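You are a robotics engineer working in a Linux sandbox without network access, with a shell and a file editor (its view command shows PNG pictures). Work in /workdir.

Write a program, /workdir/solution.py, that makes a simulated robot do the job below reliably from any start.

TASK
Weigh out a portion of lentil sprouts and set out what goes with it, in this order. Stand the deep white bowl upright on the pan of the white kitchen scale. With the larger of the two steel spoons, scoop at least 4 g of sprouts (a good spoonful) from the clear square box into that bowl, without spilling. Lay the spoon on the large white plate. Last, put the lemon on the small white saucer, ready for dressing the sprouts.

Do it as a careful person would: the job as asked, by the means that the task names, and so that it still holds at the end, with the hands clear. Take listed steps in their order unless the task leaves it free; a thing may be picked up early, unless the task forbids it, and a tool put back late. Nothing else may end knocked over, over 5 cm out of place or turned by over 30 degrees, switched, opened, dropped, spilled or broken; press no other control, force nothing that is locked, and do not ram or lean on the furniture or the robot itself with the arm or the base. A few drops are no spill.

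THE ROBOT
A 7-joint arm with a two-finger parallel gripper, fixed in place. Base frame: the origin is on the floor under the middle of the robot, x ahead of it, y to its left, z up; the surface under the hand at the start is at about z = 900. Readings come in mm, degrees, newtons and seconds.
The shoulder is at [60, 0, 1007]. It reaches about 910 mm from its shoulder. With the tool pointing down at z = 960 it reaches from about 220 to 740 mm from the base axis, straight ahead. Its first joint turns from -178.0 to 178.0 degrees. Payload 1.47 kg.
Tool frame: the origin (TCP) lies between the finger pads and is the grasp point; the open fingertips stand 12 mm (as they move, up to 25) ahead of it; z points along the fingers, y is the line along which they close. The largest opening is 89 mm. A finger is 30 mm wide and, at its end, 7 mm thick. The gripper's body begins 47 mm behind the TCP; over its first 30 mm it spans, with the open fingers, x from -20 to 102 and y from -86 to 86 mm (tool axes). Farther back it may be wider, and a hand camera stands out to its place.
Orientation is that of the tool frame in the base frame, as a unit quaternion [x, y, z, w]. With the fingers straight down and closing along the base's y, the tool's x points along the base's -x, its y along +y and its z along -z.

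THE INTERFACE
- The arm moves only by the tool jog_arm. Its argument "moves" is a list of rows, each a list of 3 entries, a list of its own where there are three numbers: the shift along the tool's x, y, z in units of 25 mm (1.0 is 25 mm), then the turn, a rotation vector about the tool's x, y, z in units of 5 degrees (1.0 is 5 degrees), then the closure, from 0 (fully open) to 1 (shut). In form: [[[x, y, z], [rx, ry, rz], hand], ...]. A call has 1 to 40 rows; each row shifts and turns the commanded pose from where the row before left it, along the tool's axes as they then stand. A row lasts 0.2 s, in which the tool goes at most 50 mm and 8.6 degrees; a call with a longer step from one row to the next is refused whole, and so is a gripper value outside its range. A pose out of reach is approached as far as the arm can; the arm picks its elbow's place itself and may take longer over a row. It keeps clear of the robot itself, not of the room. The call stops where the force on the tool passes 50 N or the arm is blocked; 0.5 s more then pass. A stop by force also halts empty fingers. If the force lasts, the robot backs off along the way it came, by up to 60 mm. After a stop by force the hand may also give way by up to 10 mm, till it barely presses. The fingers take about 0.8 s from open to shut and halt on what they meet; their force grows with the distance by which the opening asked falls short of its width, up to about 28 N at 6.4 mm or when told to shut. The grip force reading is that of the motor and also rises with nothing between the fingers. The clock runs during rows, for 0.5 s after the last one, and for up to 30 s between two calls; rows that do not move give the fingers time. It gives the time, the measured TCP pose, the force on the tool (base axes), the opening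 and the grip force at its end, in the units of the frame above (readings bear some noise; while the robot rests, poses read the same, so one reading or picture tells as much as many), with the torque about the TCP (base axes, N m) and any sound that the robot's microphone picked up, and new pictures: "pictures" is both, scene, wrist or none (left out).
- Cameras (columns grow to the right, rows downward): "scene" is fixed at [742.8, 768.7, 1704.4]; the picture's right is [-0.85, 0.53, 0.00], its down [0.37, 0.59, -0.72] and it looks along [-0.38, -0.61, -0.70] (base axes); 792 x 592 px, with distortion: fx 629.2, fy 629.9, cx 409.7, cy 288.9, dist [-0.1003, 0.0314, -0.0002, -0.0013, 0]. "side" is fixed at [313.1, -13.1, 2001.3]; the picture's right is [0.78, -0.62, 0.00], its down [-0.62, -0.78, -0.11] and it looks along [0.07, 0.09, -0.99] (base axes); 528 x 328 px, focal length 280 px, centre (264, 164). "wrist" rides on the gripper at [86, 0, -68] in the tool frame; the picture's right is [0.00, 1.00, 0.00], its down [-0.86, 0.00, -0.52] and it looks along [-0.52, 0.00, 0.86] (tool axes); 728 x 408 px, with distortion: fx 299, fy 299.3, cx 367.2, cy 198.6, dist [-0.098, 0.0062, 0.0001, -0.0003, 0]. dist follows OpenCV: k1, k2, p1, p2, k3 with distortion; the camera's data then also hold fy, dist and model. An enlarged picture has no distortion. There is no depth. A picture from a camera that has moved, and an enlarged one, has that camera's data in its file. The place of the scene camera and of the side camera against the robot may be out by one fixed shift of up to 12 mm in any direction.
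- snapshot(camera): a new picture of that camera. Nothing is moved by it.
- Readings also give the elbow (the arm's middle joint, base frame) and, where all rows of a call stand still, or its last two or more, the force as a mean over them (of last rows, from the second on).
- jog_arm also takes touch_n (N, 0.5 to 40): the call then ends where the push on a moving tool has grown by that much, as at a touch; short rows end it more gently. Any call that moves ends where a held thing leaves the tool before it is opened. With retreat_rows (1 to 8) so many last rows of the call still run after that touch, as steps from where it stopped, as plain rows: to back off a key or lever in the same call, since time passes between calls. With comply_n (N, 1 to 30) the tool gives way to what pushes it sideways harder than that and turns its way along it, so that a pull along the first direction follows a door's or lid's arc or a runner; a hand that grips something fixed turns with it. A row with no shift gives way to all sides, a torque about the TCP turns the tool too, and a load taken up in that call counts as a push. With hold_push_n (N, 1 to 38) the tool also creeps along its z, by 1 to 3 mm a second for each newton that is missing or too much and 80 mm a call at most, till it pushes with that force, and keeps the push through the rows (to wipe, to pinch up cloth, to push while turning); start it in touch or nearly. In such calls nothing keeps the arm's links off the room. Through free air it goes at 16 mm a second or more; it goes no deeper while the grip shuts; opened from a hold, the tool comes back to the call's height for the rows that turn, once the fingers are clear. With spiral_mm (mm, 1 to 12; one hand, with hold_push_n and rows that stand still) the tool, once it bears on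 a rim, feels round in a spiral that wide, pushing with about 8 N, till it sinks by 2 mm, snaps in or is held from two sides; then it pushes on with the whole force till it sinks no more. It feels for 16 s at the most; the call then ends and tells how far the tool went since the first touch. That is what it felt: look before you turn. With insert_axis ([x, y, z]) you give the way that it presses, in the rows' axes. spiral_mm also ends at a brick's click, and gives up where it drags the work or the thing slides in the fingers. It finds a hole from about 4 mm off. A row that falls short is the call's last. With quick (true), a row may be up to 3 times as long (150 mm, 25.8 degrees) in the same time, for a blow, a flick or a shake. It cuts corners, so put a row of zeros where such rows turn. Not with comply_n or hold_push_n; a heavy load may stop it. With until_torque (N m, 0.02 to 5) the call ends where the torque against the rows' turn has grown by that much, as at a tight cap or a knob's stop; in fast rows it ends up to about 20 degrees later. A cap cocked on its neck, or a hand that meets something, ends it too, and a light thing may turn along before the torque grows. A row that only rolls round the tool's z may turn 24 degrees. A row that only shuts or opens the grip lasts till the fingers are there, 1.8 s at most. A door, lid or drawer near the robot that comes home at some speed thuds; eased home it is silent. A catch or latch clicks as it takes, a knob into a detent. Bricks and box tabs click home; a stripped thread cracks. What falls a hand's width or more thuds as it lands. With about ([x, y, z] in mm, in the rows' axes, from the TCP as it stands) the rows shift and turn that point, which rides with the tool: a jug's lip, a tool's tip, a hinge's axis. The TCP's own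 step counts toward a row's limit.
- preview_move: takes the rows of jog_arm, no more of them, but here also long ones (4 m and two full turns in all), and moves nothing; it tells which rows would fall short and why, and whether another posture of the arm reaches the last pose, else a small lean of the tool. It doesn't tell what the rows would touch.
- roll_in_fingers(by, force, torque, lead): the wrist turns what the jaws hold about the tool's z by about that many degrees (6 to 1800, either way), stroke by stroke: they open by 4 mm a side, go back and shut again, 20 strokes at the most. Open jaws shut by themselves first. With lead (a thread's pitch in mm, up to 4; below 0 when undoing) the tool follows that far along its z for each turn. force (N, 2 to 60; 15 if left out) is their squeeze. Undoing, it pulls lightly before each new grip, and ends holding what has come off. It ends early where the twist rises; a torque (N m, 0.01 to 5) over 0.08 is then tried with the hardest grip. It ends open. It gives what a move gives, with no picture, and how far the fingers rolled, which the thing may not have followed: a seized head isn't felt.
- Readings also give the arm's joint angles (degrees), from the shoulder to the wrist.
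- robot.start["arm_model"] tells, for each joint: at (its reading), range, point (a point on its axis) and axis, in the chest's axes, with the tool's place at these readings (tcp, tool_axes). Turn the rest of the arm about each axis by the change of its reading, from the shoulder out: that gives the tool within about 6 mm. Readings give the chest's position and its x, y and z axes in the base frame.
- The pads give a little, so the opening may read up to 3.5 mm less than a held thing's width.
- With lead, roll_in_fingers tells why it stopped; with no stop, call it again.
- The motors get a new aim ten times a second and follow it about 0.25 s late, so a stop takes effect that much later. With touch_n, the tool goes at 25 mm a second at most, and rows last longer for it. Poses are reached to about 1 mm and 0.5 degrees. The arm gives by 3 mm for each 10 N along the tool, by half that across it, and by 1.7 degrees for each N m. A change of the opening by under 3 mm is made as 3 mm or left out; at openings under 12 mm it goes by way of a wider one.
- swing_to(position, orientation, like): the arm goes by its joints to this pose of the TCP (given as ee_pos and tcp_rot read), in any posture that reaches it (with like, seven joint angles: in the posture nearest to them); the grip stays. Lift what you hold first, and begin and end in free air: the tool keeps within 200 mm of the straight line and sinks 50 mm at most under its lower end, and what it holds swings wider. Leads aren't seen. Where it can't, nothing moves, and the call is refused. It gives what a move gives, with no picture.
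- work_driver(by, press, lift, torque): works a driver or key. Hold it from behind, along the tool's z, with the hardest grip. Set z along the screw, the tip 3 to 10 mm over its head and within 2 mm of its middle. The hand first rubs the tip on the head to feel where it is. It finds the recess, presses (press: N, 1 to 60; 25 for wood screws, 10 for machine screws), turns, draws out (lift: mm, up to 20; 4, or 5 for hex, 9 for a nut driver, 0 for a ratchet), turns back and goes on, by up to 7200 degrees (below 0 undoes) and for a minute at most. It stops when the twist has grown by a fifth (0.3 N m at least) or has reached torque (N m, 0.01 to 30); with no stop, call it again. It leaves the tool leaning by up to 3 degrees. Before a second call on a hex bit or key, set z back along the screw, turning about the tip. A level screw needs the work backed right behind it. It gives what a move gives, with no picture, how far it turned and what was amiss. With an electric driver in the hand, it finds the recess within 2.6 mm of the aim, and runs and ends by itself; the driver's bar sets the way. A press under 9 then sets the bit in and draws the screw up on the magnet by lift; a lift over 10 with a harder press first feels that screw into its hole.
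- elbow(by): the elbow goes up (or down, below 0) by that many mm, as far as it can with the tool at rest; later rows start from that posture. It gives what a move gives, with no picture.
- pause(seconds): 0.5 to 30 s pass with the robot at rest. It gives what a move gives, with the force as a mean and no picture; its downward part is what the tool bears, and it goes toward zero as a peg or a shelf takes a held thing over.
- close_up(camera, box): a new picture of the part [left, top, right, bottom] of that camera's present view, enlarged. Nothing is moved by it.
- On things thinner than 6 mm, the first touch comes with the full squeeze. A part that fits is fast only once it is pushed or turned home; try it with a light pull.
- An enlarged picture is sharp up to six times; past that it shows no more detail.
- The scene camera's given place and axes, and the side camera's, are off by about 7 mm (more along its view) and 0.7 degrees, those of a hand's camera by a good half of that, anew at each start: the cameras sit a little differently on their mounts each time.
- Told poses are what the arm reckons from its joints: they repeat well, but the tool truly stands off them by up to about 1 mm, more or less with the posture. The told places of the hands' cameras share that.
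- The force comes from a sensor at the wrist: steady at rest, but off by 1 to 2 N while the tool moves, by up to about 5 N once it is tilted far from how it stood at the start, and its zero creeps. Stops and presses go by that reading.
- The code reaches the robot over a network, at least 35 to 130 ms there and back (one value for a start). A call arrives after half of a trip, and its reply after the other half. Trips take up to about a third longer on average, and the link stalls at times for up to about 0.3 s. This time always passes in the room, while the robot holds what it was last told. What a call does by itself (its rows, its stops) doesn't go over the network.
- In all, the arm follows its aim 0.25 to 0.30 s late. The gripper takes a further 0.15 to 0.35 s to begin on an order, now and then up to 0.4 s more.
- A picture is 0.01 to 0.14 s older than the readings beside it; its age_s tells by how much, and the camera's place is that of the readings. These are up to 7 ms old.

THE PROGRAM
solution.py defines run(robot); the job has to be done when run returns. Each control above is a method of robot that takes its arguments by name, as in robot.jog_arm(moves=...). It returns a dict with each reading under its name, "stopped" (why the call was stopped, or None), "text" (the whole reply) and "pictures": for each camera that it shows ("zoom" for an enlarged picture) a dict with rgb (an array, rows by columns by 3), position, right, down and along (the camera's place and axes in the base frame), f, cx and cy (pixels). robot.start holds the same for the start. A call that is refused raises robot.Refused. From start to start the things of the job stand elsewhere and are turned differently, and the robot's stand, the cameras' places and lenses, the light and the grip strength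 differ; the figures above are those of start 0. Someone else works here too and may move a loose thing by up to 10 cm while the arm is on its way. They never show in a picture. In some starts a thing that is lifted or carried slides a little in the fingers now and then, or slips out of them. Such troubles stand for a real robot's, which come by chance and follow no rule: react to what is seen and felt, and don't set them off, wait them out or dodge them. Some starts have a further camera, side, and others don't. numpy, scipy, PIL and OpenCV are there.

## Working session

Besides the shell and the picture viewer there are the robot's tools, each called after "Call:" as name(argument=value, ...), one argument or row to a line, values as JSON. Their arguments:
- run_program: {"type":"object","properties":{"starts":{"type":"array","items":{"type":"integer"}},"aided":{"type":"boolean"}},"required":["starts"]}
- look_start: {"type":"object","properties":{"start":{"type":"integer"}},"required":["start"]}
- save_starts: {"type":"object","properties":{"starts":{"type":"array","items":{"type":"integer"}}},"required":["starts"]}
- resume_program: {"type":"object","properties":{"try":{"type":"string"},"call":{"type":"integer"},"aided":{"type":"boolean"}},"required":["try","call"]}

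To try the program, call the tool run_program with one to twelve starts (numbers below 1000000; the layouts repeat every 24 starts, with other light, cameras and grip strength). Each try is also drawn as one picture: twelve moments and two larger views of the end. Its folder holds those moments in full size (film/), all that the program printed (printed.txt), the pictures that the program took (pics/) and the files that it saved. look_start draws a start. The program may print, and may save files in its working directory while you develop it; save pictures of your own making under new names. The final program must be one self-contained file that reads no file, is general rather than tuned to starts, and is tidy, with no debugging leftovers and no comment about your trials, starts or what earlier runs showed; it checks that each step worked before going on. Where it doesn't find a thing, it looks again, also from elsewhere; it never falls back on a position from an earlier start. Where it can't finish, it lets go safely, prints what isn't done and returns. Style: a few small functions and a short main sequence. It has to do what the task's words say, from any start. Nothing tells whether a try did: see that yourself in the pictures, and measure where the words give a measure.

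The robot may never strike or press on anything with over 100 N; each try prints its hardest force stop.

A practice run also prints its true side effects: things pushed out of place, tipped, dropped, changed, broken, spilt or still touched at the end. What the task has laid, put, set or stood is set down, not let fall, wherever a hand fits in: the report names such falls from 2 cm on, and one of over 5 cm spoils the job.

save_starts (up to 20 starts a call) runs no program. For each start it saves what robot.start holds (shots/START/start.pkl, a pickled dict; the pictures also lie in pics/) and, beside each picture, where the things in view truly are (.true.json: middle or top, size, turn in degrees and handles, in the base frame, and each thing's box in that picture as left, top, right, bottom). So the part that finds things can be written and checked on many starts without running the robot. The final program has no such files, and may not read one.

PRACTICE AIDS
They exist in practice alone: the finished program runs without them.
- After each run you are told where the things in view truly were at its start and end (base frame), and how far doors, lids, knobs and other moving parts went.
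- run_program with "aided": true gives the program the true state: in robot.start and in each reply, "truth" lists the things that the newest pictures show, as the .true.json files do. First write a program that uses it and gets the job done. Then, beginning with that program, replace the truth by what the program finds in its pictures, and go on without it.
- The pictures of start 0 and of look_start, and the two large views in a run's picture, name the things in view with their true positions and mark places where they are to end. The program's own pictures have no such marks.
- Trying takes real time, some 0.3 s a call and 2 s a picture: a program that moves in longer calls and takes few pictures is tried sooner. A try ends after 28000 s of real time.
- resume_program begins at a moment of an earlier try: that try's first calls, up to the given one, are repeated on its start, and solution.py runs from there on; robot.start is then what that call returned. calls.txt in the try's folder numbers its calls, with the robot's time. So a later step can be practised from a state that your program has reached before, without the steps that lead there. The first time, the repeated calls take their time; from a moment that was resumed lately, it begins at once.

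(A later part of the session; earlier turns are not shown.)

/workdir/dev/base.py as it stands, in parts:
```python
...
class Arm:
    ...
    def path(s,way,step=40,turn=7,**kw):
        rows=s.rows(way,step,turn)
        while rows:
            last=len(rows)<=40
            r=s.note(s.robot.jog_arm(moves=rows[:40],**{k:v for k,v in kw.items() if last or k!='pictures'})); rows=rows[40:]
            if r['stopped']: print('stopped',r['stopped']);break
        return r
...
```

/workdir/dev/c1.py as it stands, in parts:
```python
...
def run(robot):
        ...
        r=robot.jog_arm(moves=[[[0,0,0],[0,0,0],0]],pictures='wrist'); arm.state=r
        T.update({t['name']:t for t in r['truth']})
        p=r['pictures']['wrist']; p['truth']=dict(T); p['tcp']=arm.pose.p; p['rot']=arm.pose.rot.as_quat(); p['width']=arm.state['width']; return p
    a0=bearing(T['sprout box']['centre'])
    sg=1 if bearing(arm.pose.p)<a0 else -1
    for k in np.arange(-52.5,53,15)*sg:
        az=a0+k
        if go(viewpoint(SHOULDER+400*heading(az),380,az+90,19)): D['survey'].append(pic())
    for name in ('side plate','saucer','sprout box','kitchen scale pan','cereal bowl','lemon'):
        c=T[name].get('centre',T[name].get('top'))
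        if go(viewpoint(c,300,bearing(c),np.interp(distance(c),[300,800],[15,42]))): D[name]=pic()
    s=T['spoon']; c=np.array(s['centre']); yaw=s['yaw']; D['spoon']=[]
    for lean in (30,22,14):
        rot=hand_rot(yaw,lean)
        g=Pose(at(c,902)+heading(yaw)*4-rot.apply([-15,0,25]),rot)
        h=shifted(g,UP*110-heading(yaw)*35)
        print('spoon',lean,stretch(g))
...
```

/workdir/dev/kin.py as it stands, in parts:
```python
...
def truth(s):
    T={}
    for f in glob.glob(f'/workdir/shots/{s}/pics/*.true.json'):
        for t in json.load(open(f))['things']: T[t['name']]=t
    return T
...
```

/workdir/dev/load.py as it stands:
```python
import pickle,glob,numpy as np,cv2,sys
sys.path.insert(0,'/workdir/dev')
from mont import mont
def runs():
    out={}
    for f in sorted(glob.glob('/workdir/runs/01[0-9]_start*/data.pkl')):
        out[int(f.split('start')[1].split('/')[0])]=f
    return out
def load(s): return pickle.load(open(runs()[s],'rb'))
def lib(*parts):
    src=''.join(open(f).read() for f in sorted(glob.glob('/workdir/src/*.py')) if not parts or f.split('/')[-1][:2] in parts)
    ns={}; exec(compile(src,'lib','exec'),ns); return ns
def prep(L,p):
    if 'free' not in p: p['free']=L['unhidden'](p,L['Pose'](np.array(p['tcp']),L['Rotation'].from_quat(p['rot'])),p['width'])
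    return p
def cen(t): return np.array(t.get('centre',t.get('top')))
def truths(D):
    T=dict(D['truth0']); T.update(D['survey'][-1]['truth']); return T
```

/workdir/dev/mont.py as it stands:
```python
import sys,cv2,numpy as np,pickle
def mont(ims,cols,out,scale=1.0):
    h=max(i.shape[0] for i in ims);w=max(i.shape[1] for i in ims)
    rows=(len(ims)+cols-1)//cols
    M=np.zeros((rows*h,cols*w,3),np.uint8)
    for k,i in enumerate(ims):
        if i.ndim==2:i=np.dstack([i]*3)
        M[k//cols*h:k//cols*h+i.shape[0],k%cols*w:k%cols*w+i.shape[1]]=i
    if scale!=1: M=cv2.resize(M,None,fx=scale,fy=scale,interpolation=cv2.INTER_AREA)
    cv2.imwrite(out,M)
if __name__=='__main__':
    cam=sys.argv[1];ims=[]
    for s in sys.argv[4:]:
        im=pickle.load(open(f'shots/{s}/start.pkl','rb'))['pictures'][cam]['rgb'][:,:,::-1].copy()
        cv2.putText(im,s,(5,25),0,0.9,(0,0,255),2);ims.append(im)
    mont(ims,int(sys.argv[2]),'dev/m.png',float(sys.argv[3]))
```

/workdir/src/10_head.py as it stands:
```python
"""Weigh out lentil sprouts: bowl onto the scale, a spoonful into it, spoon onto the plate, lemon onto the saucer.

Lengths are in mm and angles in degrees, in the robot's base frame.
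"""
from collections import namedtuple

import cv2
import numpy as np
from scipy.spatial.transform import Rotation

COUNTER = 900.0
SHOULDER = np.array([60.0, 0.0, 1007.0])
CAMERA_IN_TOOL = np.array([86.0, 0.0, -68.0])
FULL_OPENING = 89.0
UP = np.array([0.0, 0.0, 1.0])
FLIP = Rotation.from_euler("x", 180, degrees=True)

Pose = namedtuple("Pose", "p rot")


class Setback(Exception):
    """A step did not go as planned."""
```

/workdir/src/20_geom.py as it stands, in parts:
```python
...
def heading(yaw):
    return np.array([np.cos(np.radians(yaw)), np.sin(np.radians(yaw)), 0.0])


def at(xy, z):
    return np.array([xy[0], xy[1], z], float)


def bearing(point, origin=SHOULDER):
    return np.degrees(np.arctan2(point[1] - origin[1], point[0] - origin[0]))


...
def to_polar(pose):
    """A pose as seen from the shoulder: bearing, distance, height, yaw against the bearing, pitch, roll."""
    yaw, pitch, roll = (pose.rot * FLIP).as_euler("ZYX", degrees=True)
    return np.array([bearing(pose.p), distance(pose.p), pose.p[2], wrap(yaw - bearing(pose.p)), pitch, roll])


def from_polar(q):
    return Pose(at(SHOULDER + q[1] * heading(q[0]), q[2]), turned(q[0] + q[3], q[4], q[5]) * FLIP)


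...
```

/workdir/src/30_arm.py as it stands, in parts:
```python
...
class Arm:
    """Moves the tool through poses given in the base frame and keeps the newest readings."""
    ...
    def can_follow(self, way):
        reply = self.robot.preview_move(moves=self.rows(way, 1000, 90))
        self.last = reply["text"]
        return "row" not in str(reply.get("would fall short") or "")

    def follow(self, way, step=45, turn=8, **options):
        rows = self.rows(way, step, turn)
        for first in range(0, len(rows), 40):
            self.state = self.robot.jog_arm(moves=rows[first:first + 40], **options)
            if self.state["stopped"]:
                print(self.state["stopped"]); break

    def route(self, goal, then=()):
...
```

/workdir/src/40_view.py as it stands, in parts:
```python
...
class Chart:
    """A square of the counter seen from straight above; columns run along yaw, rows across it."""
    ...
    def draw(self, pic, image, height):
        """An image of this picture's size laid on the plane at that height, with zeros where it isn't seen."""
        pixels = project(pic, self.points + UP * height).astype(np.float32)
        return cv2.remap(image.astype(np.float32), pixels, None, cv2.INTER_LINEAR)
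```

```bash
cd /workdir && cat > src/50_find.py <<'E'


# ---------------------------------------------------------------- finding things

def rounded(length, width, radius):
    """Outline of a rectangle with round corners."""
    angles = np.radians(np.arange(2.5, 360, 5))
    unit = np.stack([np.cos(angles), np.sin(angles)], -1)
    return radius * unit + np.sign(unit) * [length / 2 - radius, width / 2 - radius]


HANDLE = np.array([(38, 3), (-85, 6), (-94, 4), (-94, -4), (-85, -6), (38, -3)])
KINDS = {
    "bowl": Kind("white", 968, [rounded(150, 150, 75)], 0),
    "saucer": Kind("white", 919, [rounded(150, 150, 75)], 0),
    "plate": Kind("white", 920, [rounded(199, 199, 99.5)], 0),
    "scale": Kind("white", 918, [rounded(220, 170, 14)], 180),
    "box": Kind("sprouts", 938, [rounded(150, 150, 45)], 90),
    "lemon": Kind("yellow", 930, [rounded(2, 2, 1) * [38, 29]], 180),
    "spoon": Kind("steel", 910, [rounded(2, 2, 1) * [28.5, 19.5] + [66, 0], HANDLE], 360),
}


def ramp(values, low, high):
    return np.clip((values - low) / (high - low), 0, 1)


def colour_cues(rgb, free):
    """How much each pixel looks like each material, measured against the colour of the speckled counter."""
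    rgb = cv2.blur(rgb.astype(np.float32), (3, 3))
    grey = rgb.mean(2)
    speckle = cv2.blur(np.abs(grey - cv2.blur(grey, (9, 9))), (9, 9)) / (grey + 20)
    granite = (speckle > 0.06) & (np.ptp(rgb, axis=2) < 0.25 * rgb.max(2)) & (grey > 40) & (free > 0)
    rgb = rgb / (np.median(rgb[granite], axis=0) if granite.any() else 110.0)
    light = rgb.mean(2)
    tint = cv2.GaussianBlur((rgb[..., 0] - rgb[..., 2]) / (light + 0.2), (0, 0), 0.8)
    warmth = cv2.blur(rgb[..., 0] - rgb[..., 2], (7, 7)) / (cv2.blur(light, (7, 7)) + 0.02)
    even = cv2.morphologyEx(light, cv2.MORPH_OPEN, np.ones((7, 7)))
    return {
        "white": ramp(even, 1.1, 1.4) * ramp(warmth, 0.25, 0.15),
        "sprouts": ramp(warmth, 0.3, 0.45) * ramp(warmth, 0.9, 0.75) * ramp(even, 1.2, 1.0),
        "yellow": ramp(tint, 0.4, 0.7) * ramp(cv2.blur(warmth * even, (3, 3)), 0.4, 0.7),
        "steel": ramp(tint, 0.015, 0.07) * ramp(warmth, 0.5, 0.35),
        "clear": ramp(even, 1.8, 1.5),
    }


def mosaic(views, chart, cue, height):
    """One cue over the chart from -0.5 to 0.5, favouring views from straight above; 0 where nothing is seen."""
    total, weights = 0.0, 1e-4
    for view in views:
        usable = view["free"] * (view["cues"]["clear"] + 0.02 if cue == "steel" else 1)
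        aside = np.linalg.norm((chart.points - view["position"])[..., :2], axis=-1) / (view["position"][2] - height)
        weight = chart.draw(view, usable, height) / (1 + (aside / 0.35) ** 4)
        total = total + weight * (chart.draw(view, view["cues"][cue], height) - 0.5)
        weights = weights + weight
    return (total / weights).astype(np.float32)


def outline_kernel(parts, yaw, cell):
    """Weights that give 1 where each part is filled just inside its outline and nothing lies just outside."""
    half = int((max(np.linalg.norm(part, axis=1).max() for part in parts) + 12) / cell)
    filled = []
    for part in parts:
        pixels = part @ np.array([heading(yaw)[:2], heading(yaw + 90)[:2]]) / cell + half
        canvas = np.zeros((2 * half + 1, 2 * half + 1), np.uint8)
        filled.append(cv2.fillPoly(canvas, [np.round(pixels * 16).astype(np.int32)], 1, shift=4))
    kernel = 0.0
    for mask in filled:
        inside = mask * ramp(cv2.distanceTransform(mask, cv2.DIST_L2, 5) * cell, 14, 4)
        outside = (1 - np.max(filled, 0)) * ramp(cv2.distanceTransform(1 - mask, cv2.DIST_L2, 5) * cell, 12, 3)
        kernel = kernel + inside / inside.sum() - outside / outside.sum()
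    return (kernel / len(parts)).astype(np.float32)


def best_fit(kind, views, centre, radius, cell, yaws):
    """The place within radius of the centre, and the yaw, where the kind's outline fits best."""
    chart = Chart(centre, radius + 160, cell)
    image = mosaic(views, chart, kind.cue, kind.height)
    allowed = np.linalg.norm(chart.points - at(centre, 0), axis=-1) <= radius
    fits = []
    for yaw in yaws:
        score = cv2.filter2D(image, -1, outline_kernel(kind.parts, yaw, cell)) * allowed
        peak = np.unravel_index(score.argmax(), score.shape)
        fits.append(Thing(at(chart.points[peak], kind.height), yaw, float(score[peak])))
    return max(fits, key=lambda fit: fit.score)


def locate(name, views, centre, radius):
    kind = KINDS[name]
    rough = best_fit(kind, views, centre, radius, 2.5, np.arange(0, max(kind.symmetry, 1), 4))
    return best_fit(kind, views, rough.p, 10, 1.0, rough.yaw + (np.arange(-5, 6) if kind.symmetry else np.zeros(1)))
E
python3 - <<'E'
import re
s=open('/workdir/src/10_head.py').read()
s=s.replace('Pose = namedtuple("Pose", "p rot")\n','Pose = namedtuple("Pose", "p rot")\nKind = namedtuple("Kind", "cue height parts symmetry")\nThing = namedtuple("Thing", "p yaw score")\n')
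open('/workdir/src/10_head.py','w').write(s)
s=open('/workdir/dev/load.py').read()
s=s.replace("    return p\ndef cen","    p['cues']=L['colour_cues'](p['rgb'],p['free'])\n    return p\ndef cen")
s+='''
NAMES={'bowl':'cereal bowl','saucer':'saucer','plate':'side plate','scale':'kitchen scale','box':'sprout box','lemon':'lemon','spoon':'spoon'}
'''
open('/workdir/dev/load.py','w').write(s)
E
cat > dev/t1.py <<'E'
import sys,time; sys.path.insert(0,'dev')
from load import *
L=lib(); globals().update(L)
for s in runs():
    D=load(s); T=truths(D); V=[prep(L,p) for p in D['survey']]; t0=time.time()
    def rep(n,f):
        t=T[NAMES[n]]; e=(f.p-cen(t))[:2]; sym=KINDS[n].symmetry
        dy=(f.yaw-t['yaw']-(90 if n=='scale' else 0)+sym/2)%sym-sym/2 if sym else 0
        return '%s %.2f %3.0f %3.0f%s|'%(n[:3],f.score,e[0],e[1],' %3.0f°'%dy if sym else '')
    print(s,' '.join(rep(n,locate(n,V,[400,100],650)) for n in KINDS),'%.1fs'%(time.time()-t0))
    out=[]
    for n in KINDS:
        k={'scale':'kitchen scale pan'}.get(n,NAMES[n])
        if not D.get(k): continue
        v=[prep(L,p) for p in (D[k] if n=='spoon' else [D[k]])]
        out.append(rep(n,locate(n,v,cen(T[NAMES[n]]),130)))
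    print('  ',' '.join(out))
E
python3 dev/t1.py
```

```text
1 bow 0.70  -5   2| sau 0.82   0  -0| pla 0.67  -2   2| sca 0.73  -1  -2   0°| box 0.59  -5   1  -1°| lem 0.79  -2   1  -1°| spo 0.62  -6  -2   2°| 8.0s
   bow 0.57   0   2| sau 0.70  -2   2| pla 0.62  -6   3| sca 0.70  -2   2   0°| box 0.71  -3   4  -2°| lem 0.88   2   4   0°| spo 0.68  -2  -5   0°|
8 bow 0.73  -6   2| sau 0.32 222 -616| pla 0.77  -5  -8| sca 0.72 -12  -3   0°| box 0.46  -3   0   0°| lem 0.86  -4   2  -4°| spo 0.76  -4  -2   0°| 6.3s
   bow 0.51  -2   6| sau 0.68  -8   4| pla 0.73  -6   2| sca 0.65  -1   8   0°| box 0.49  -3   6 -12°| lem 0.89   1   8  -3°| spo 0.80  -0  -4   0°|
48 bow 0.79  -2   1| sau 0.87  -3  -2| pla 0.88  -1  -2| sca 0.88  -4   0   0°| box 0.48  -2   0  -5°| lem 0.84  -6  -1  -1°| spo 0.48  -4  -1   0°| 6.8s
   bow 0.72   0   0| sau 0.86  -1   0| pla 0.92  -1   0| sca 0.77   0   2   0°| box 0.53  -2   2  -5°| lem 0.90  -4  -1   0°| spo 0.58  -4   0  -1°|
50 bow 0.78   0   2| sau 0.81  -3  -2| pla 0.85  -0  -0| sca 0.81  -2   0   0°| box 0.47   6   8   0°| lem 0.75   4   4   0°| spo 0.74  -3   2   1°| 7.0s
   bow 0.66  -0   0| sau 0.63   2  -2| pla 0.72   3   2| sca 0.60   2   2   0°| box 0.46   2  -0 -12°| lem 0.87   4   1  -2°| spo 0.77  -2  -2   0°|
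51 bow 0.79  -3   1| sau 0.85  -1  -4| pla 0.75   0  -4| sca 0.83  -3  -1   0°| box 0.54  -4   1   0°| lem 0.87  -0  -2   0°| spo 0.62  -1  -2   0°| 6.6s
   bow 0.70   2   2| sau 0.76  -4   2| pla 0.90  -2   2| sca 0.80   2   4   0°| box 0.59  -2   5   0°| lem 0.91   4   2  -2°| spo 0.69   5  -4   0°|
52 bow 0.85  -3  -3| sau 0.86   1  -9| pla 0.82   2  -6| sca 0.84  -4  -5   0°| box 0.48   4   0   0°| lem 0.88  -2  -6   0°| spo 0.70   4  -4   0°| 5.6s
   bow 0.64  -2   2| sau 0.68  -2  -3| pla 0.79  -2  -2| sca 0.69  -1   2   0°| box 0.51  -2  -0 -12°| lem 0.89  -2  -2  -3°| spo 0.74   6  -2   0°|
53 bow 0.72   5   4| sau 0.77  -2   7| pla 0.74  -4   6| sca 0.81   4   6   0°| box 0.55   2   8  -5°| lem 0.79   6   6  -6°| spo 0.58   1  10   2°| 6.2s
   bow 0.66   2  -5| sau 0.78   6   0| pla 0.91   6   2| sca 0.71   6  -4  -1°| box 0.56   4  -2  -5°| lem 0.91   9  -5  -3°| spo 0.66  -4  -6   0°|
54 bow 0.84   2   0| sau 0.86  -2   0| pla 0.89   0   2| sca 0.83   2   1   0°| box 0.49   4   1  -1°| lem 0.82   4   4   1°| spo 0.62   2   2   1°| 7.4s
   bow 0.63  -1  -1| sau 0.72   0  -2| pla 0.88   2  -1| sca 0.66   0  -2  -2°| box 0.50   0  -2 -14°| lem 0.89   1   1  -3°| spo 0.61  -2   2   1°|
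55 bow 0.82   0  -2| sau 0.86   3  -0| pla 0.77   3   2| sca 0.87   2  -3   0°| box 0.47   7   4   0°| lem 0.86   1   2  -1°| spo 0.75   2  -2   0°| 6.6s
   bow 0.71  -4  -4| sau 0.73   0  -5| pla 0.90   2  -4| sca 0.76  -2  -4   0°| box 0.53  -2  -4  -6°| lem 0.89  -2  -1  -1°| spo 0.79  -2  -4   0°|
57 bow 0.75  -4   3| sau 0.77  -3   4| pla 0.66  -4   4| sca 0.78  -1   5  -1°| box 0.51   0   9   0°| lem 0.83  -2   6   0°| spo 0.65  -5   1   0°| 7.2s
   bow 0.59   4   2| sau 0.75  -1   5| pla 0.66  -2   7| sca 0.72   1   4   1°| box 0.71  -2   4   0°| lem 0.87   4   8   0°| spo 0.74  -2  -2   0°|
58 bow 0.78  -4   7| sau 0.76  -8  -4| pla 0.77  -5  -5| sca 0.77  -8   4   0°| box 0.46  -3   8   0°| lem 0.79  -0   4  -3°| spo 0.51  -9   3   2°| 6.3s
   bow 0.64   5   3| sau 0.69   0   5| pla 0.78  -1   6| sca 0.68   6   6   0°| box 0.46   4   6 -12°| lem 0.87   8   2  -3°| spo 0.67   4  -4   1°|
59 bow 0.84  -2   6| sau 0.85  -7   2| pla 0.81  -6   0| sca 0.83  -4   7   0°| box 0.57  -6   6  -5°| lem 0.85  -4   4  -3°| spo 0.70  -7   4   0°| 6.5s
   bow 0.71   4   5| sau 0.84  -2   5| pla 0.84  -4   6| sca 0.77   2   5   0°| box 0.64   0   6  -5°|
```

```bash
cd /workdir && python3 - <<'E'
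import sys; sys.path.insert(0,'dev')
from load import *
L=lib(); globals().update(L)
D=load(8); T=truths(D); V=[prep(L,p) for p in D['survey']]
print(T['saucer'],T['sprout box'])
ims=[p['rgb'][:,:,::-1] for p in V[4:]]
row=[]
for s in (8,50,52,57):
    D=load(s); T=truths(D); p=prep(L,D['sprout box']); t=T['sprout box']
    ch=Chart(cen(t),101.5,0.56,t['yaw'])
    a=ch.draw(p,p['rgb'],938).astype(np.uint8)[:,:,::-1].copy(); b=np.dstack([(ch.draw(p,p['cues']['sprouts'],938)*255).astype(np.uint8)]*3)
    for i in (a,b): cv2.polylines(i,[(KINDS['box'].parts[0]/0.56+181).astype(np.int32)],True,(0,0,255))
    ims.append(np.hstack([a,b]))
mont(ims,2,'dev/m.png',0.9)
E
```

```text
{'name': 'saucer', 'centre': [137.0, 759.0, 909.0], 'size': [150.0, 150.0, 19.0], 'yaw': 121.0, 'tilt': 0, 'foot_top_z': [900.0, 919.0]} {'name': 'sprout box', 'centre': [367.0, 509.0, 933.0], 'size': [176.0, 176.0, 66.0], 'yaw': -45.0, 'tilt': 0, 'foot_top_z': [900.0, 966.0]}
```

View /workdir/dev/m.png

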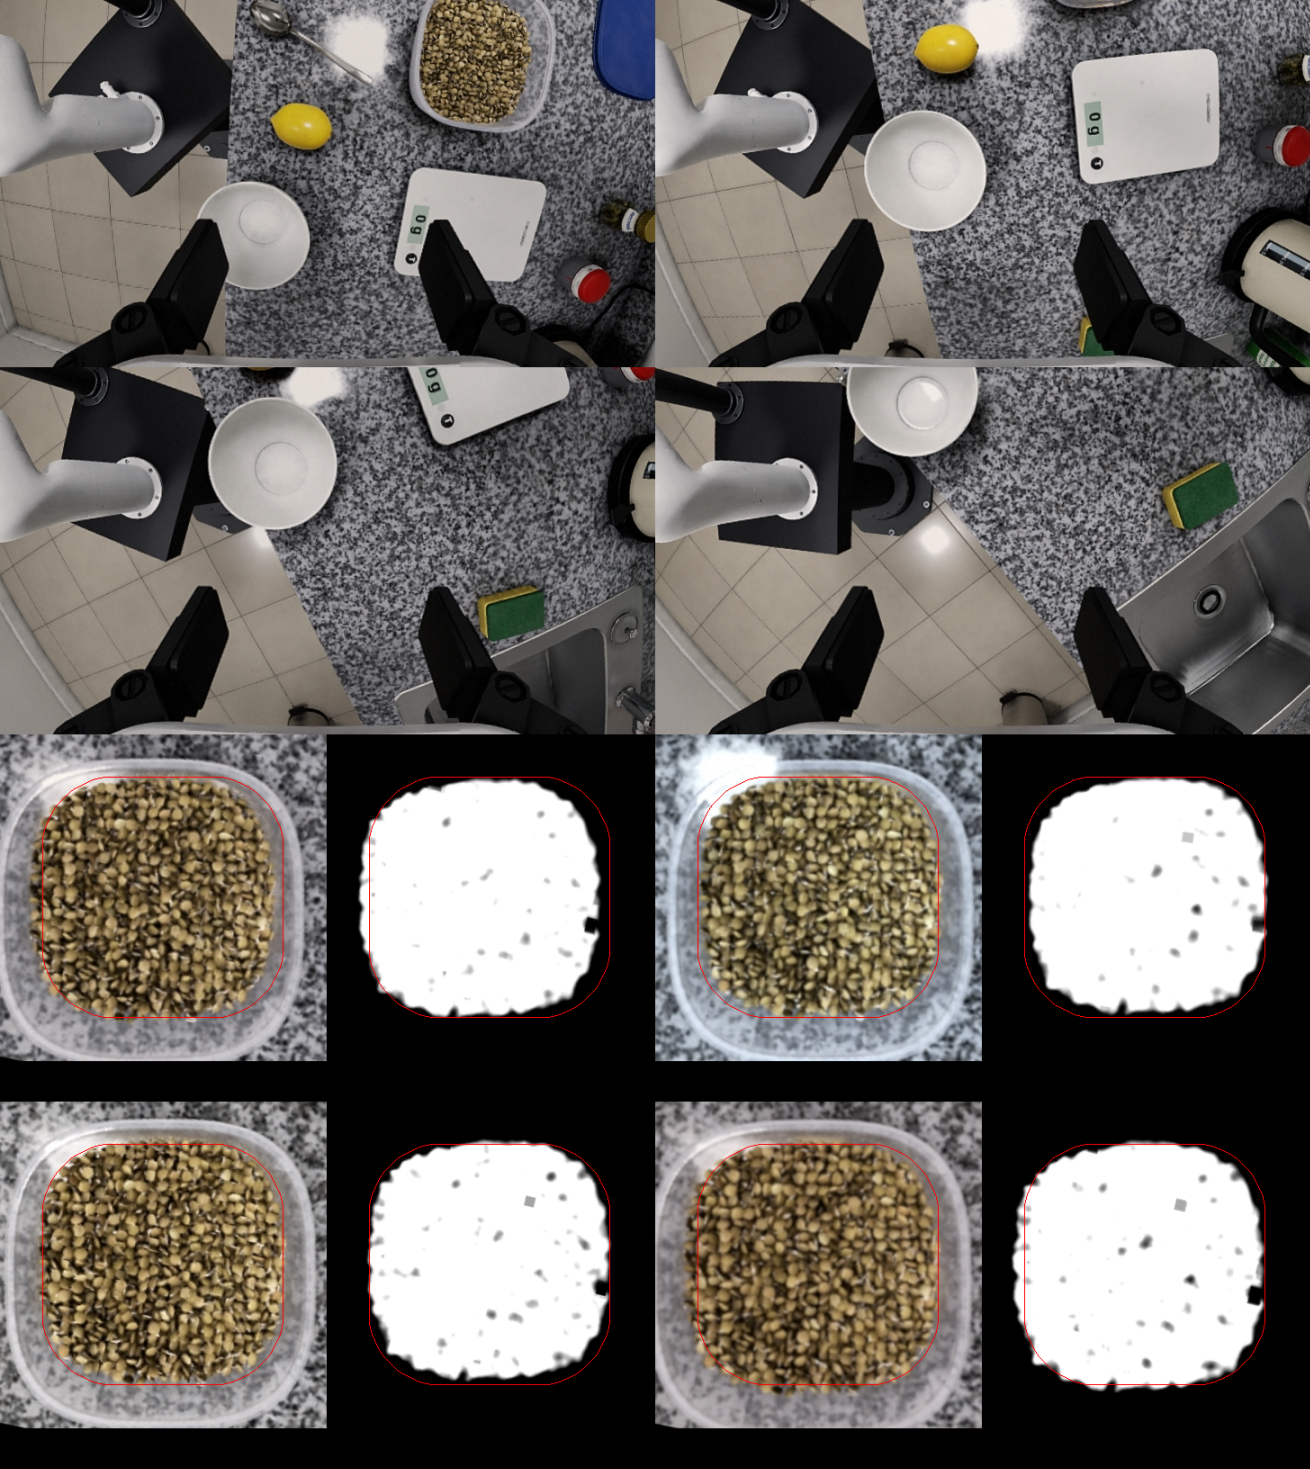

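```bash
cd /workdir && sed -i 's/rounded(150, 150, 45)/rounded(146, 146, 55)/' src/50_find.py && cat > dev/t2.py <<'E'
import sys,time,json; sys.path.insert(0,'dev')
from load import *
from kin import truth
L=lib(); globals().update(L)
for s in range(40):
    if s==21: continue
    st=pickle.load(open(f'shots/{s}/start.pkl','rb')); T=truth(s)
    p=st['pictures']['scene']; p['free']=np.ones(p['rgb'].shape[:2],np.uint8); p['cues']=colour_cues(p['rgb'],p['free'])
    out=[]
    for n in ('box','lemon','plate','scale'):
        k=KINDS[n]
        f=best_fit(k,[p],SHOULDER,850,4,np.arange(0,max(k.symmetry,1),10))
        t=T.get(NAMES[n]); out.append('%s %.2f %4.0f'%(n,f.score,np.linalg.norm((f.p-cen(t))[:2]) if t else -1))
    print(s,' | '.join(out),'start bearing %.0f box %.0f'%(bearing(st['ee_pos']),bearing(cen(T['sprout box']))),np.round(st['ee_pos']),list(st['pictures']))
E
python3 dev/t2.py; python3 dev/mont.py scene 3 0.6 0 3 8 11 20 22
```

```text
0 box 0.44    6 | lemon 0.54   20 | plate 0.66    1 | scale 0.75    8 start bearing -35 box 6 [ 420. -256. 1178.] ['scene', 'wrist', 'side']
1 box 0.41   47 | lemon 0.50   61 | plate 0.80   38 | scale 0.50   58 start bearing -50 box 0 [ 305. -296. 1147.] ['scene', 'wrist', 'side']
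2 box 0.34   41 | lemon 0.48   15 | plate 0.72    9 | scale 0.48   -1 start bearing 43 box 53 [ 315.  233. 1235.] ['scene', 'wrist', 'side']
3 box 0.42   31 | lemon 0.79   18 | plate 0.72   22 | scale 0.54   -1 start bearing -17 box -33 [ 447. -121. 1195.] ['scene', 'wrist', 'side']
4 box 0.26   66 | lemon 0.47   18 | plate 0.71   24 | scale 0.41   -1 start bearing 79 box 59 [ 144.  440. 1176.] ['scene', 'wrist', 'side']
5 box 0.27   76 | lemon 0.46   25 | plate 0.73   28 | scale 0.46   40 start bearing -35 box 16 [ 382. -225. 1133.] ['scene', 'wrist', 'side']
6 box 0.42   16 | lemon 0.64   14 | plate 0.75   10 | scale 0.62   -1 start bearing 47 box 21 [ 346.  308. 1156.] ['scene', 'wrist', 'side']
7 box 0.39   25 | lemon 0.70   21 | plate 0.80   14 | scale 0.50   21 start bearing 55 box 54 [ 303.  349. 1201.] ['scene', 'wrist', 'side']
8 box 0.38   34 | lemon 0.71   23 | plate 0.64   30 | scale 0.47   -1 start bearing 94 box 59 [  27.  475. 1157.] ['scene', 'wrist', 'side']
9 box 0.30   33 | lemon 0.46   23 | plate 0.65   13 | scale 0.44   -1 start bearing 83 box 59 [ 102.  356. 1180.] ['scene', 'wrist', 'side']
10 box 0.38   24 | lemon 0.59   14 | plate 0.77    8 | scale 0.51   12 start bearing 31 box 49 [ 459.  237. 1162.] ['scene', 'wrist', 'side']
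11 box 0.37   20 | lemon 0.50   10 | plate 0.60    4 | scale 0.63    5 start bearing 6 box 6 [ 398.   38. 1176.] ['scene', 'wrist', 'side']
12 box 0.38    9 | lemon 0.51   13 | plate 0.75    8 | scale 0.53   -1 start bearing 50 box 58 [ 286.  268. 1232.] ['scene', 'wrist', 'side']
13 box 0.39   22 | lemon 0.58   33 | plate 0.54   33 | scale 0.54   -1 start bearing 60 box 49 [ 235.  302. 1163.] ['scene', 'wrist', 'side']
14 box 0.43    6 | lemon 0.64    2 | plate 0.74    9 | scale 0.74    8 start bearing -14 box 6 [ 383.  -80. 1233.] ['scene', 'wrist', 'side']
15 box 0.38   15 | lemon 0.75    8 | plate 0.68    7 | scale 0.64   -1 start bearing 68 box 21 [ 214.  389. 1164.] ['scene', 'wrist', 'side']
16 box 0.57   18 | lemon 0.53   21 | plate 0.73    9 | scale 0.81   18 start bearing -4 box 21 [ 391.  -22. 1200.] ['scene', 'wrist', 'side']
17 box 0.43   10 | lemon 0.76    9 | plate 0.65    8 | scale 0.55   -1 start bearing 58 box 11 [ 289.  361. 1150.] ['scene', 'wrist', 'side']
18 box 0.35   12 | lemon 0.58   28 | plate 0.79   13 | scale 0.43   -1 start bearing 16 box 54 [ 381.   92. 1207.] ['scene', 'wrist', 'side']
19 box 0.31   28 | lemon 0.60   11 | plate 0.82   13 | scale 0.50   -1 start bearing 64 box 59 [ 227.  347. 1214.] ['scene', 'wrist', 'side']
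20 box 0.35    3 | lemon 0.48    2 | plate 0.77   12 | scale 0.59   10 start bearing 12 box 10 [ 385.   68. 1144.] ['scene', 'wrist', 'side']
22 box 0.37   42 | lemon 0.58   14 | plate 0.72   15 | scale 0.63   -1 start bearing 54 box 20 [ 256.  272. 1235.] ['scene', 'wrist', 'side']
23 box 0.49   13 | lemon 0.63   21 | plate 0.85   15 | scale 0.78   15 start bearing -23 box 0 [ 369. -132. 1220.] ['scene', 'wrist', 'side']
24 box 0.39   16 | lemon 0.48   20 | plate 0.82   25 | scale 0.56   28 start bearing -13 box 6 [ 384.  -75. 1189.] ['scene', 'wrist', 'side']
25 box 0.34   27 | lemon 0.53    4 | plate 0.70    2 | scale 0.58    9 start bearing -53 box 0 [ 316. -338. 1195.] ['scene', 'wrist', 'side']
26 box 0.36   21 | lemon 0.64   28 | plate 0.64   36 | scale 0.53   -1 start bearing 72 box 53 [ 185.  390. 1166.] ['scene', 'wrist', 'side']
27 box 0.37   45 | lemon 0.62   18 | plate 0.59   30 | scale 0.53   -1 start bearing -3 box -33 [ 391.  -18. 1235.] ['scene', 'wrist', 'side']
28 box 0.48   12 | lemon 0.58   20 | plate 0.61   10 | scale 0.52   18 start bearing 56 box 59 [ 270.  317. 1213.] ['scene', 'wrist', 'side']
29 box 0.30   34 | lemon 0.51   10 | plate 0.81    1 | scale 0.49   -1 start bearing 37 box 16 [ 375.  237. 1156.] ['scene', 'wrist', 'side']
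30 box 0.43    6 | lemon 0.65    3 | plate 0.66    8 | scale 0.73   -1 start bearing 67 box 21 [ 200.  336. 1237.] ['scene', 'wrist', 'side']
31 box 0.37   11 | lemon 0.68    1 | plate 0.73    7 | scale 0.46   -1 start bearing 7 box 54 [ 372.   40. 1222.] ['scene', 'wrist', 'side']
32 box 0.24   84 | lemon 0.46   30 | plate 0.67   31 | scale 0.35   -1 start bearing 71 box 59 [ 177.  349. 1224.] ['scene', 'wrist', 'side']
33 box 0.42   11 | lemon 0.49   13 | plate 0.78    9 | scale 0.56   -1 start bearing 97 box 59 [  14.  375. 1185.] ['scene', 'wrist', 'side']
34 box 0.31   16 | lemon 0.67   22 | plate 0.67   28 | scale 0.49   -1 start bearing 61 box 49 [ 270.  376. 1190.] ['scene', 'wrist', 'side']
35 box 0.28   39 | lemon 0.53   13 | plate 0.76    9 | scale 0.58    8 start bearing -31 box 6 [ 402. -206. 1200.] ['scene', 'wrist', 'side']
36 box 0.31   12 | lemon 0.51   13 | plate 0.71   22 | scale 0.45   -1 start bearing 8 box 58 [ 390.   49. 1218.] ['scene', 'wrist', 'side']
37 box 0.36   17 | lemon 0.71   11 | plate 0.50   15 | scale 0.49    9 start bearing 49 box 49 [ 338.  316. 1160.] ['scene', 'wrist', 'side']
38 box 0.55   20 | lemon 0.82   22 | plate 0.62   18 | scale 0.73   28 start bearing -15 box 6 [ 383.  -84. 1195.] ['scene', 'wrist', 'side']
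39 box 0.28   59 | lemon 0.60   19 | plate 0.71   23 | scale 0.56   28 start bearing -27 box 21 [ 468. -208. 1158.] ['scene', 'wrist', 'side']
```

View /workdir/dev/m.png

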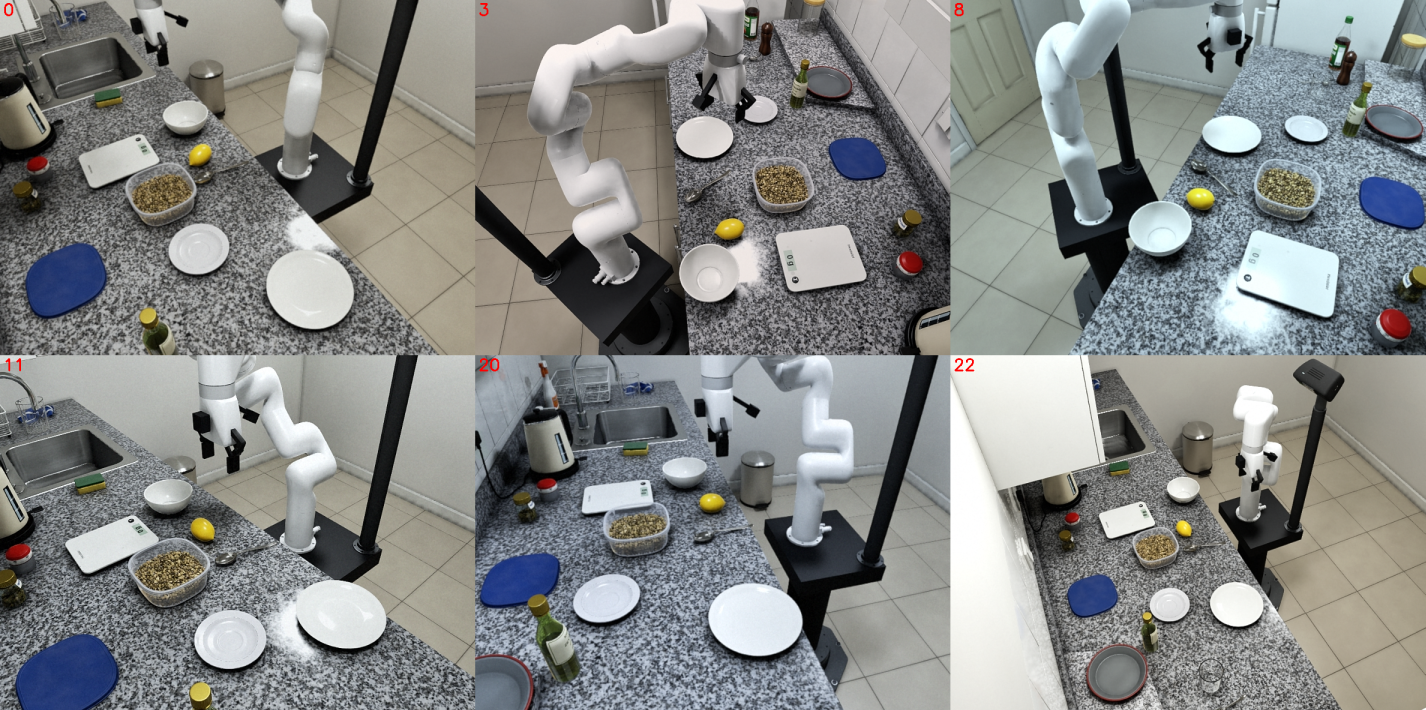

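```bash
cd /workdir && cat runs/011_start59/printed.txt | cut -c1-500; echo; cat runs/011_start51/printed.txt | cut -c1-300; ls runs/011_start59; head -30 runs/011_start59/calls.txt | cut -c1-200; python3 - <<'E'
import pickle
st=pickle.load(open('/workdir/shots/0/start.pkl','rb')); print(st['arm_model']); print(st.keys()); print(st['text'][:1500])
E
```

```text
NO ROUTE [  -8.  295. 1109.    0.  -18.    0.] would fall short: row 1, 2, 3, 4 (row 1: the arm would meet the robot's body; short by 29.0 mm and 5.0 degrees; another posture of the arm reaches the last pose)
spoon 30 173.12196361208433
NO ROUTE [  18.  280. 1041.  -27.  -30.   -0.] would fall short: row 1, 2, 3, 4, 5, 6, 7, 8 (row 1: the arm would meet the robot's body; short by 39.0 mm and 3.0 degrees; another posture of the arm reaches the last pose)
spoon 22 206.52520518567457
NO ROUTE [  18.  284. 1041.  -27.  -22.   -0.] would fall short: row 1, 2, 3, 4, 5, 6, 7, 8 (row 1: the arm would meet the robot's body; short by 36.0 mm and 3.0 degrees; another posture of the arm reaches the last pose)
spoon 14 240.54334626551477
NO ROUTE [  18.  287. 1040.  -27.  -14.   -0.] would fall short: row 1, 2, 3, 4, 5, 6, 7, 8 (row 1: the arm would meet the robot's body; short by 29.0 mm and 2.0 degrees; another posture of the arm reaches the last pose)

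spoon 30 437.8926569825794
[ -17.  379. 1041. -173.  -30.   -0.] [-137.2, -72.5, 65.6, 90.9, 41.7, 130.9, 118.1] err 1.2 53.8 every row is in reach
calls.txt
data.pkl
film
film.png
pics
printed.txt
solution.py
1 0.1 s preview_move
2 7.0 s jog_arm
3 7.8 s jog_arm
4 7.9 s preview_move
5 9.2 s jog_arm
6 10.0 s jog_arm
7 10.1 s preview_move
8 11.4 s jog_arm
9 12.2 s jog_arm
10 12.2 s preview_move
11 13.6 s jog_arm
12 14.4 s jog_arm
13 14.4 s preview_move
14 15.8 s jog_arm
15 16.6 s jog_arm
16 16.6 s preview_move
17 18.0 s jog_arm
18 18.8 s jog_arm
19 18.8 s preview_move
20 20.2 s jog_arm
21 21.0 s jog_arm
22 21.0 s preview_move
23 22.4 s jog_arm
24 23.1 s jog_arm
25 23.2 s preview_move
26 26.9 s jog_arm
27 27.6 s jog_arm
28 27.7 s preview_move
29 29.9 s jog_arm
30 30.6 s jog_arm
{'at': [-43.12, -3.14, 7.41, 85.41, 0.41, 97.7, 144.37], 'range': [[-175.0, 175.0], [-116.0, 118.0], [-175.0, 175.0], [-3.0, 181.0], [-175.0, 175.0], [-95.0, 178.0], [-175.0, 175.0]], 'point': [[60.0, 0.0, 0.0], [60.0, 0.0, 0.0], [48.3, 11.0, 292.6], [90.9, -19.6, 295.4], [358.5, -211.0, 418.1], [358.5, -211.0, 418.1], [420.3, -255.3, 321.1]], 'axis': [[0.0, 0.0, 1.0], [0.6835, 0.7299, 0.0], [-0.04, 0.0374, 0.9985], [0.5838, 0.8119, -0.0071], [0.8051, -0.5777, 0.134], [0.583, 0.8125, 0.0001], [0.0001, 0.0, -1.0]], 'slides': [False, False, False, False, False, False, False], 'tcp': [420.3, -255.3, 171.3], 'tool_axes': [[-1.0, 0.0005, -0.0001], [0.0005, 1.0, 0.0], [0.0001, 0.0, -1.0]]}
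dict_keys(['stopped', 'text', 't', 'ee_pos', 'tcp_rot', 'force', 'ft_torque', 'width', 'grasp_force', 'joint angles', 'elbow', 'chest position', 'chest axes', 'pictures', 'arm_model'])
t: 0.0
ee_pos: [420.0, -255.5, 1178.3]
tcp_rot: [0.0, 1.0, 0.0, 0.0]
force: [0.0, 0.0, 0.0]
ft_torque: [0.0, 0.0, 0.0]
width: 88.7
grasp_force: 0.0
joint angles: [-43.1, -3.1, 7.4, 85.4, 0.4, 97.7, 144.4]
elbow: [90.9, -20.0, 1301.9]
chest position: [-0.1, -0.3, 1007.0]
chest axes: [[1.0, -0.0002, 0.0], [0.0002, 1.0, 0.0], [0.0, 0.0, 1.0]]
```

```bash
cd /workdir && tail -12 runs/011_start59/calls.txt; cat > dev/e6.py <<'E'


def run(robot):
    arm=Arm(robot)
    def show(tag): print(tag,to_polar(arm.pose).round(),arm.state['joint angles'],arm.state['elbow'],arm.state['t'],arm.state['stopped'])
    show('start')
    goal=from_polar(np.array([18,280,1041,-27,-30,0.]))
    print(arm.route(goal) is not None, arm.last)
    arm.state=robot.elbow(by=200); show('elbow'); print(arm.state['text'][:200])
    print(arm.route(goal) is not None, arm.last)
    def swing(g,**kw):
        try:
            arm.state=robot.swing_to(position=list(g.p),orientation=list(g.rot.as_quat()),**kw); show('swing'); print(arm.state['text'][:200])
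        except robot.Refused as e: print('refused',e)
    g=from_polar(np.array([18,330,1120,-27,-15,0.]))
    swing(g,like=[18,-10,0,60,0,70,27])
    w=arm.route(goal); print(w is not None, arm.last)
    if w: arm.follow(w); show('goal')
    for q in ([18,260,935,-27,-30,0],[18,260,1050,-27,-20,0],[-40,300,1100,0,-15,0],[-40,300,1100,90,-15,0],[60,300,1100,-90,-15,0],[60,300,1100,0,0,0]):
        if q[2]<1000: print(arm.can_follow([from_polar(np.array(q,float))]),arm.last); continue
        w=arm.route(from_polar(np.array(q,float))); print(w is not None, arm.last)
        if w: arm.follow(w); show('goal')
E
cat src/10_head.py src/20_geom.py src/30_arm.py dev/e6.py > solution.py
```

```text
32 32.5 s jog_arm
33 33.2 s jog_arm
34 33.3 s preview_move
35 35.0 s jog_arm
36 35.8 s jog_arm
37 35.9 s preview_move
38 37.8 s jog_arm
39 38.5 s jog_arm
40 38.6 s preview_move
41 38.6 s preview_move
42 38.7 s preview_move
43 38.7 s preview_move
```

Call:
resume_program(
  try="011_start59",
  call=39,
)

```text
start 59: the program ran to its end; ended at 57 s after 17 calls; force stops 0; side effects: none; picture: runs/012_start59/film.png
truly, at the start (base frame, mm): cereal bowl middle [404.0, -239.0, 934.0], turned -80.0 degrees; kitchen scale pan top [643.0, -182.0, 918.0], turned -90.0 degrees; spoon middle [356.0, 83.0, 909.0], turned -9.0 degrees; sprout box middle [570.0, 50.0, 933.0], turned -90.0 degrees; side plate middle [337.0, 387.0, 910.0], turned -13.0 degrees; lemon middle [405.0, -51.0, 928.0], turned -84.0 degrees; saucer middle [567.0, 284.0, 909.0], turned -96.0 degrees; kitchen scale tare button middle [539.0, -237.0, 919.0], slid to -0.0 (shut 0.0, open 2.0); kitchen scale middle [625.0, -182.0, 909.0], turned -90.0 degrees
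truly, at the end (base frame, mm): cereal bowl middle [404.0, -239.0, 934.0], turned -80.0 degrees; kitchen scale pan top [643.0, -182.0, 918.0], turned -90.0 degrees; spoon middle [356.0, 83.0, 909.0], turned -9.0 degrees; sprout box middle [570.0, 50.0, 933.0], turned -90.0 degrees; side plate middle [337.0, 387.0, 910.0], turned -13.0 degrees; lemon middle [405.0, -51.0, 928.0], turned -84.0 degrees; saucer middle [567.0, 284.0, 909.0], turned -96.0 degrees
truly, parts that move: kitchen scale tare button slides from 0 (shut) to 2 (open) mm: -0 at the start, -0 to -0 on the way, -0 at the end; dial turns from 0 (shut) to 355 (open) degrees: 0 at the start, 0 to 0 on the way, 0 at the end; kettle switch turns from 0 (shut) to 14 (open) degrees: 0 at the start, 0 to 0 on the way, 0 at the end; kettle lid turns from 0 (shut) to 82 (open) degrees: -0 at the start, -0 to -0 on the way, -0 at the end
start [ -35.  352. 1105.   -0.  -21.    0.] [-54.3, -43.3, 13.2, 136.6, 13.2, 65.2, -11.4] [-26.2, 140.0, 1255.0] 38.5 None
False would fall short: row 1, 2, 3, 4, 5, 6, 7 (row 1: the arm would meet the robot's body; short by 39.0 mm and 3.0 degrees; another posture of the arm reaches the last pose)
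elbow [ -35.  352. 1105.   -0.  -21.    0.] [-54.3, -43.4, 13.2, 136.6, 13.2, 65.2, -11.4] [-26.2, 140.0, 1255.0] 39.5 None
t: 39.5
ee_pos: [349.0, -200.5, 1105.1]
tcp_rot: [0.938, -0.295, 0.176, 0.055]
force: [0.4, 0.9, 0.2]
ft_torque: [-0.13, 0.07, -0.06]
width: 88.9
grasp_force: 0.1
joint angles: [-54.3, -43.4, 13.2, 13
False would fall short: row 1, 2, 3, 4, 5, 6, 7 (row 1: the arm would meet the robot's body; short by 39.0 mm and 3.0 degrees; another posture of the arm reaches the last pose)
swing [  18.  330. 1120.  -27.  -15.   -0.] [66.6, -45.0, -25.6, 127.3, -30.2, 86.2, 55.4] [11.9, -168.0, 1248.1] 42.9 None
t: 42.9
ee_pos: [373.7, 102.7, 1120.5]
tcp_rot: [0.988, -0.078, 0.129, 0.012]
force: [0.4, 0.0, 0.4]
ft_torque: [0.0, 0.06, 0.0]
width: 88.9
grasp_force: 0.1
joint angles: [66.6, -45.0, -25.6, 127.3, 
True every row is in reach
goal [  18.  280. 1040.  -27.  -30.    0.] [59.3, -67.2, -16.0, 157.1, -41.8, 75.5, 65.6] [-55.9, -223.0, 1167.0] 44.1 None
True every row is in reach
True every row is in reach
goal [  18.  260. 1051.  -27.  -20.    0.] [61.2, -65.0, -18.2, 150.4, -34.0, 83.5, 62.1] [-42.9, -222.1, 1175.9] 45.2 None
True every row is in reach
goal [ -40.  299. 1101.   -0.  -15.   -0.] [39.3, -72.5, -33.1, 132.9, -46.9, 103.0, 49.9] [-128.1, -191.1, 1137.1] 47.6 None
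True every row is in reach
goal [ -40.  300. 1100.   90.  -15.    0.] [63.3, -89.6, -36.4, 120.0, -46.0, 120.9, -26.7] [-43.9, -275.0, 1050.9] 50.6 None
True every row is in reach
goal [  60.  300. 1098.  -90.  -15.   -0.] [70.9, -32.7, 0.9, 125.8, -14.4, 90.3, 102.0] [21.9, -108.0, 1282.1] 53.8 None
True every row is in reach
goal [  60.  301. 1100.   -0.    0.    0.] [96.2, -38.4, -24.1, 125.0, -14.3, 90.9, 16.8] [97.0, -141.0, 1266.1] 56.8 None
```

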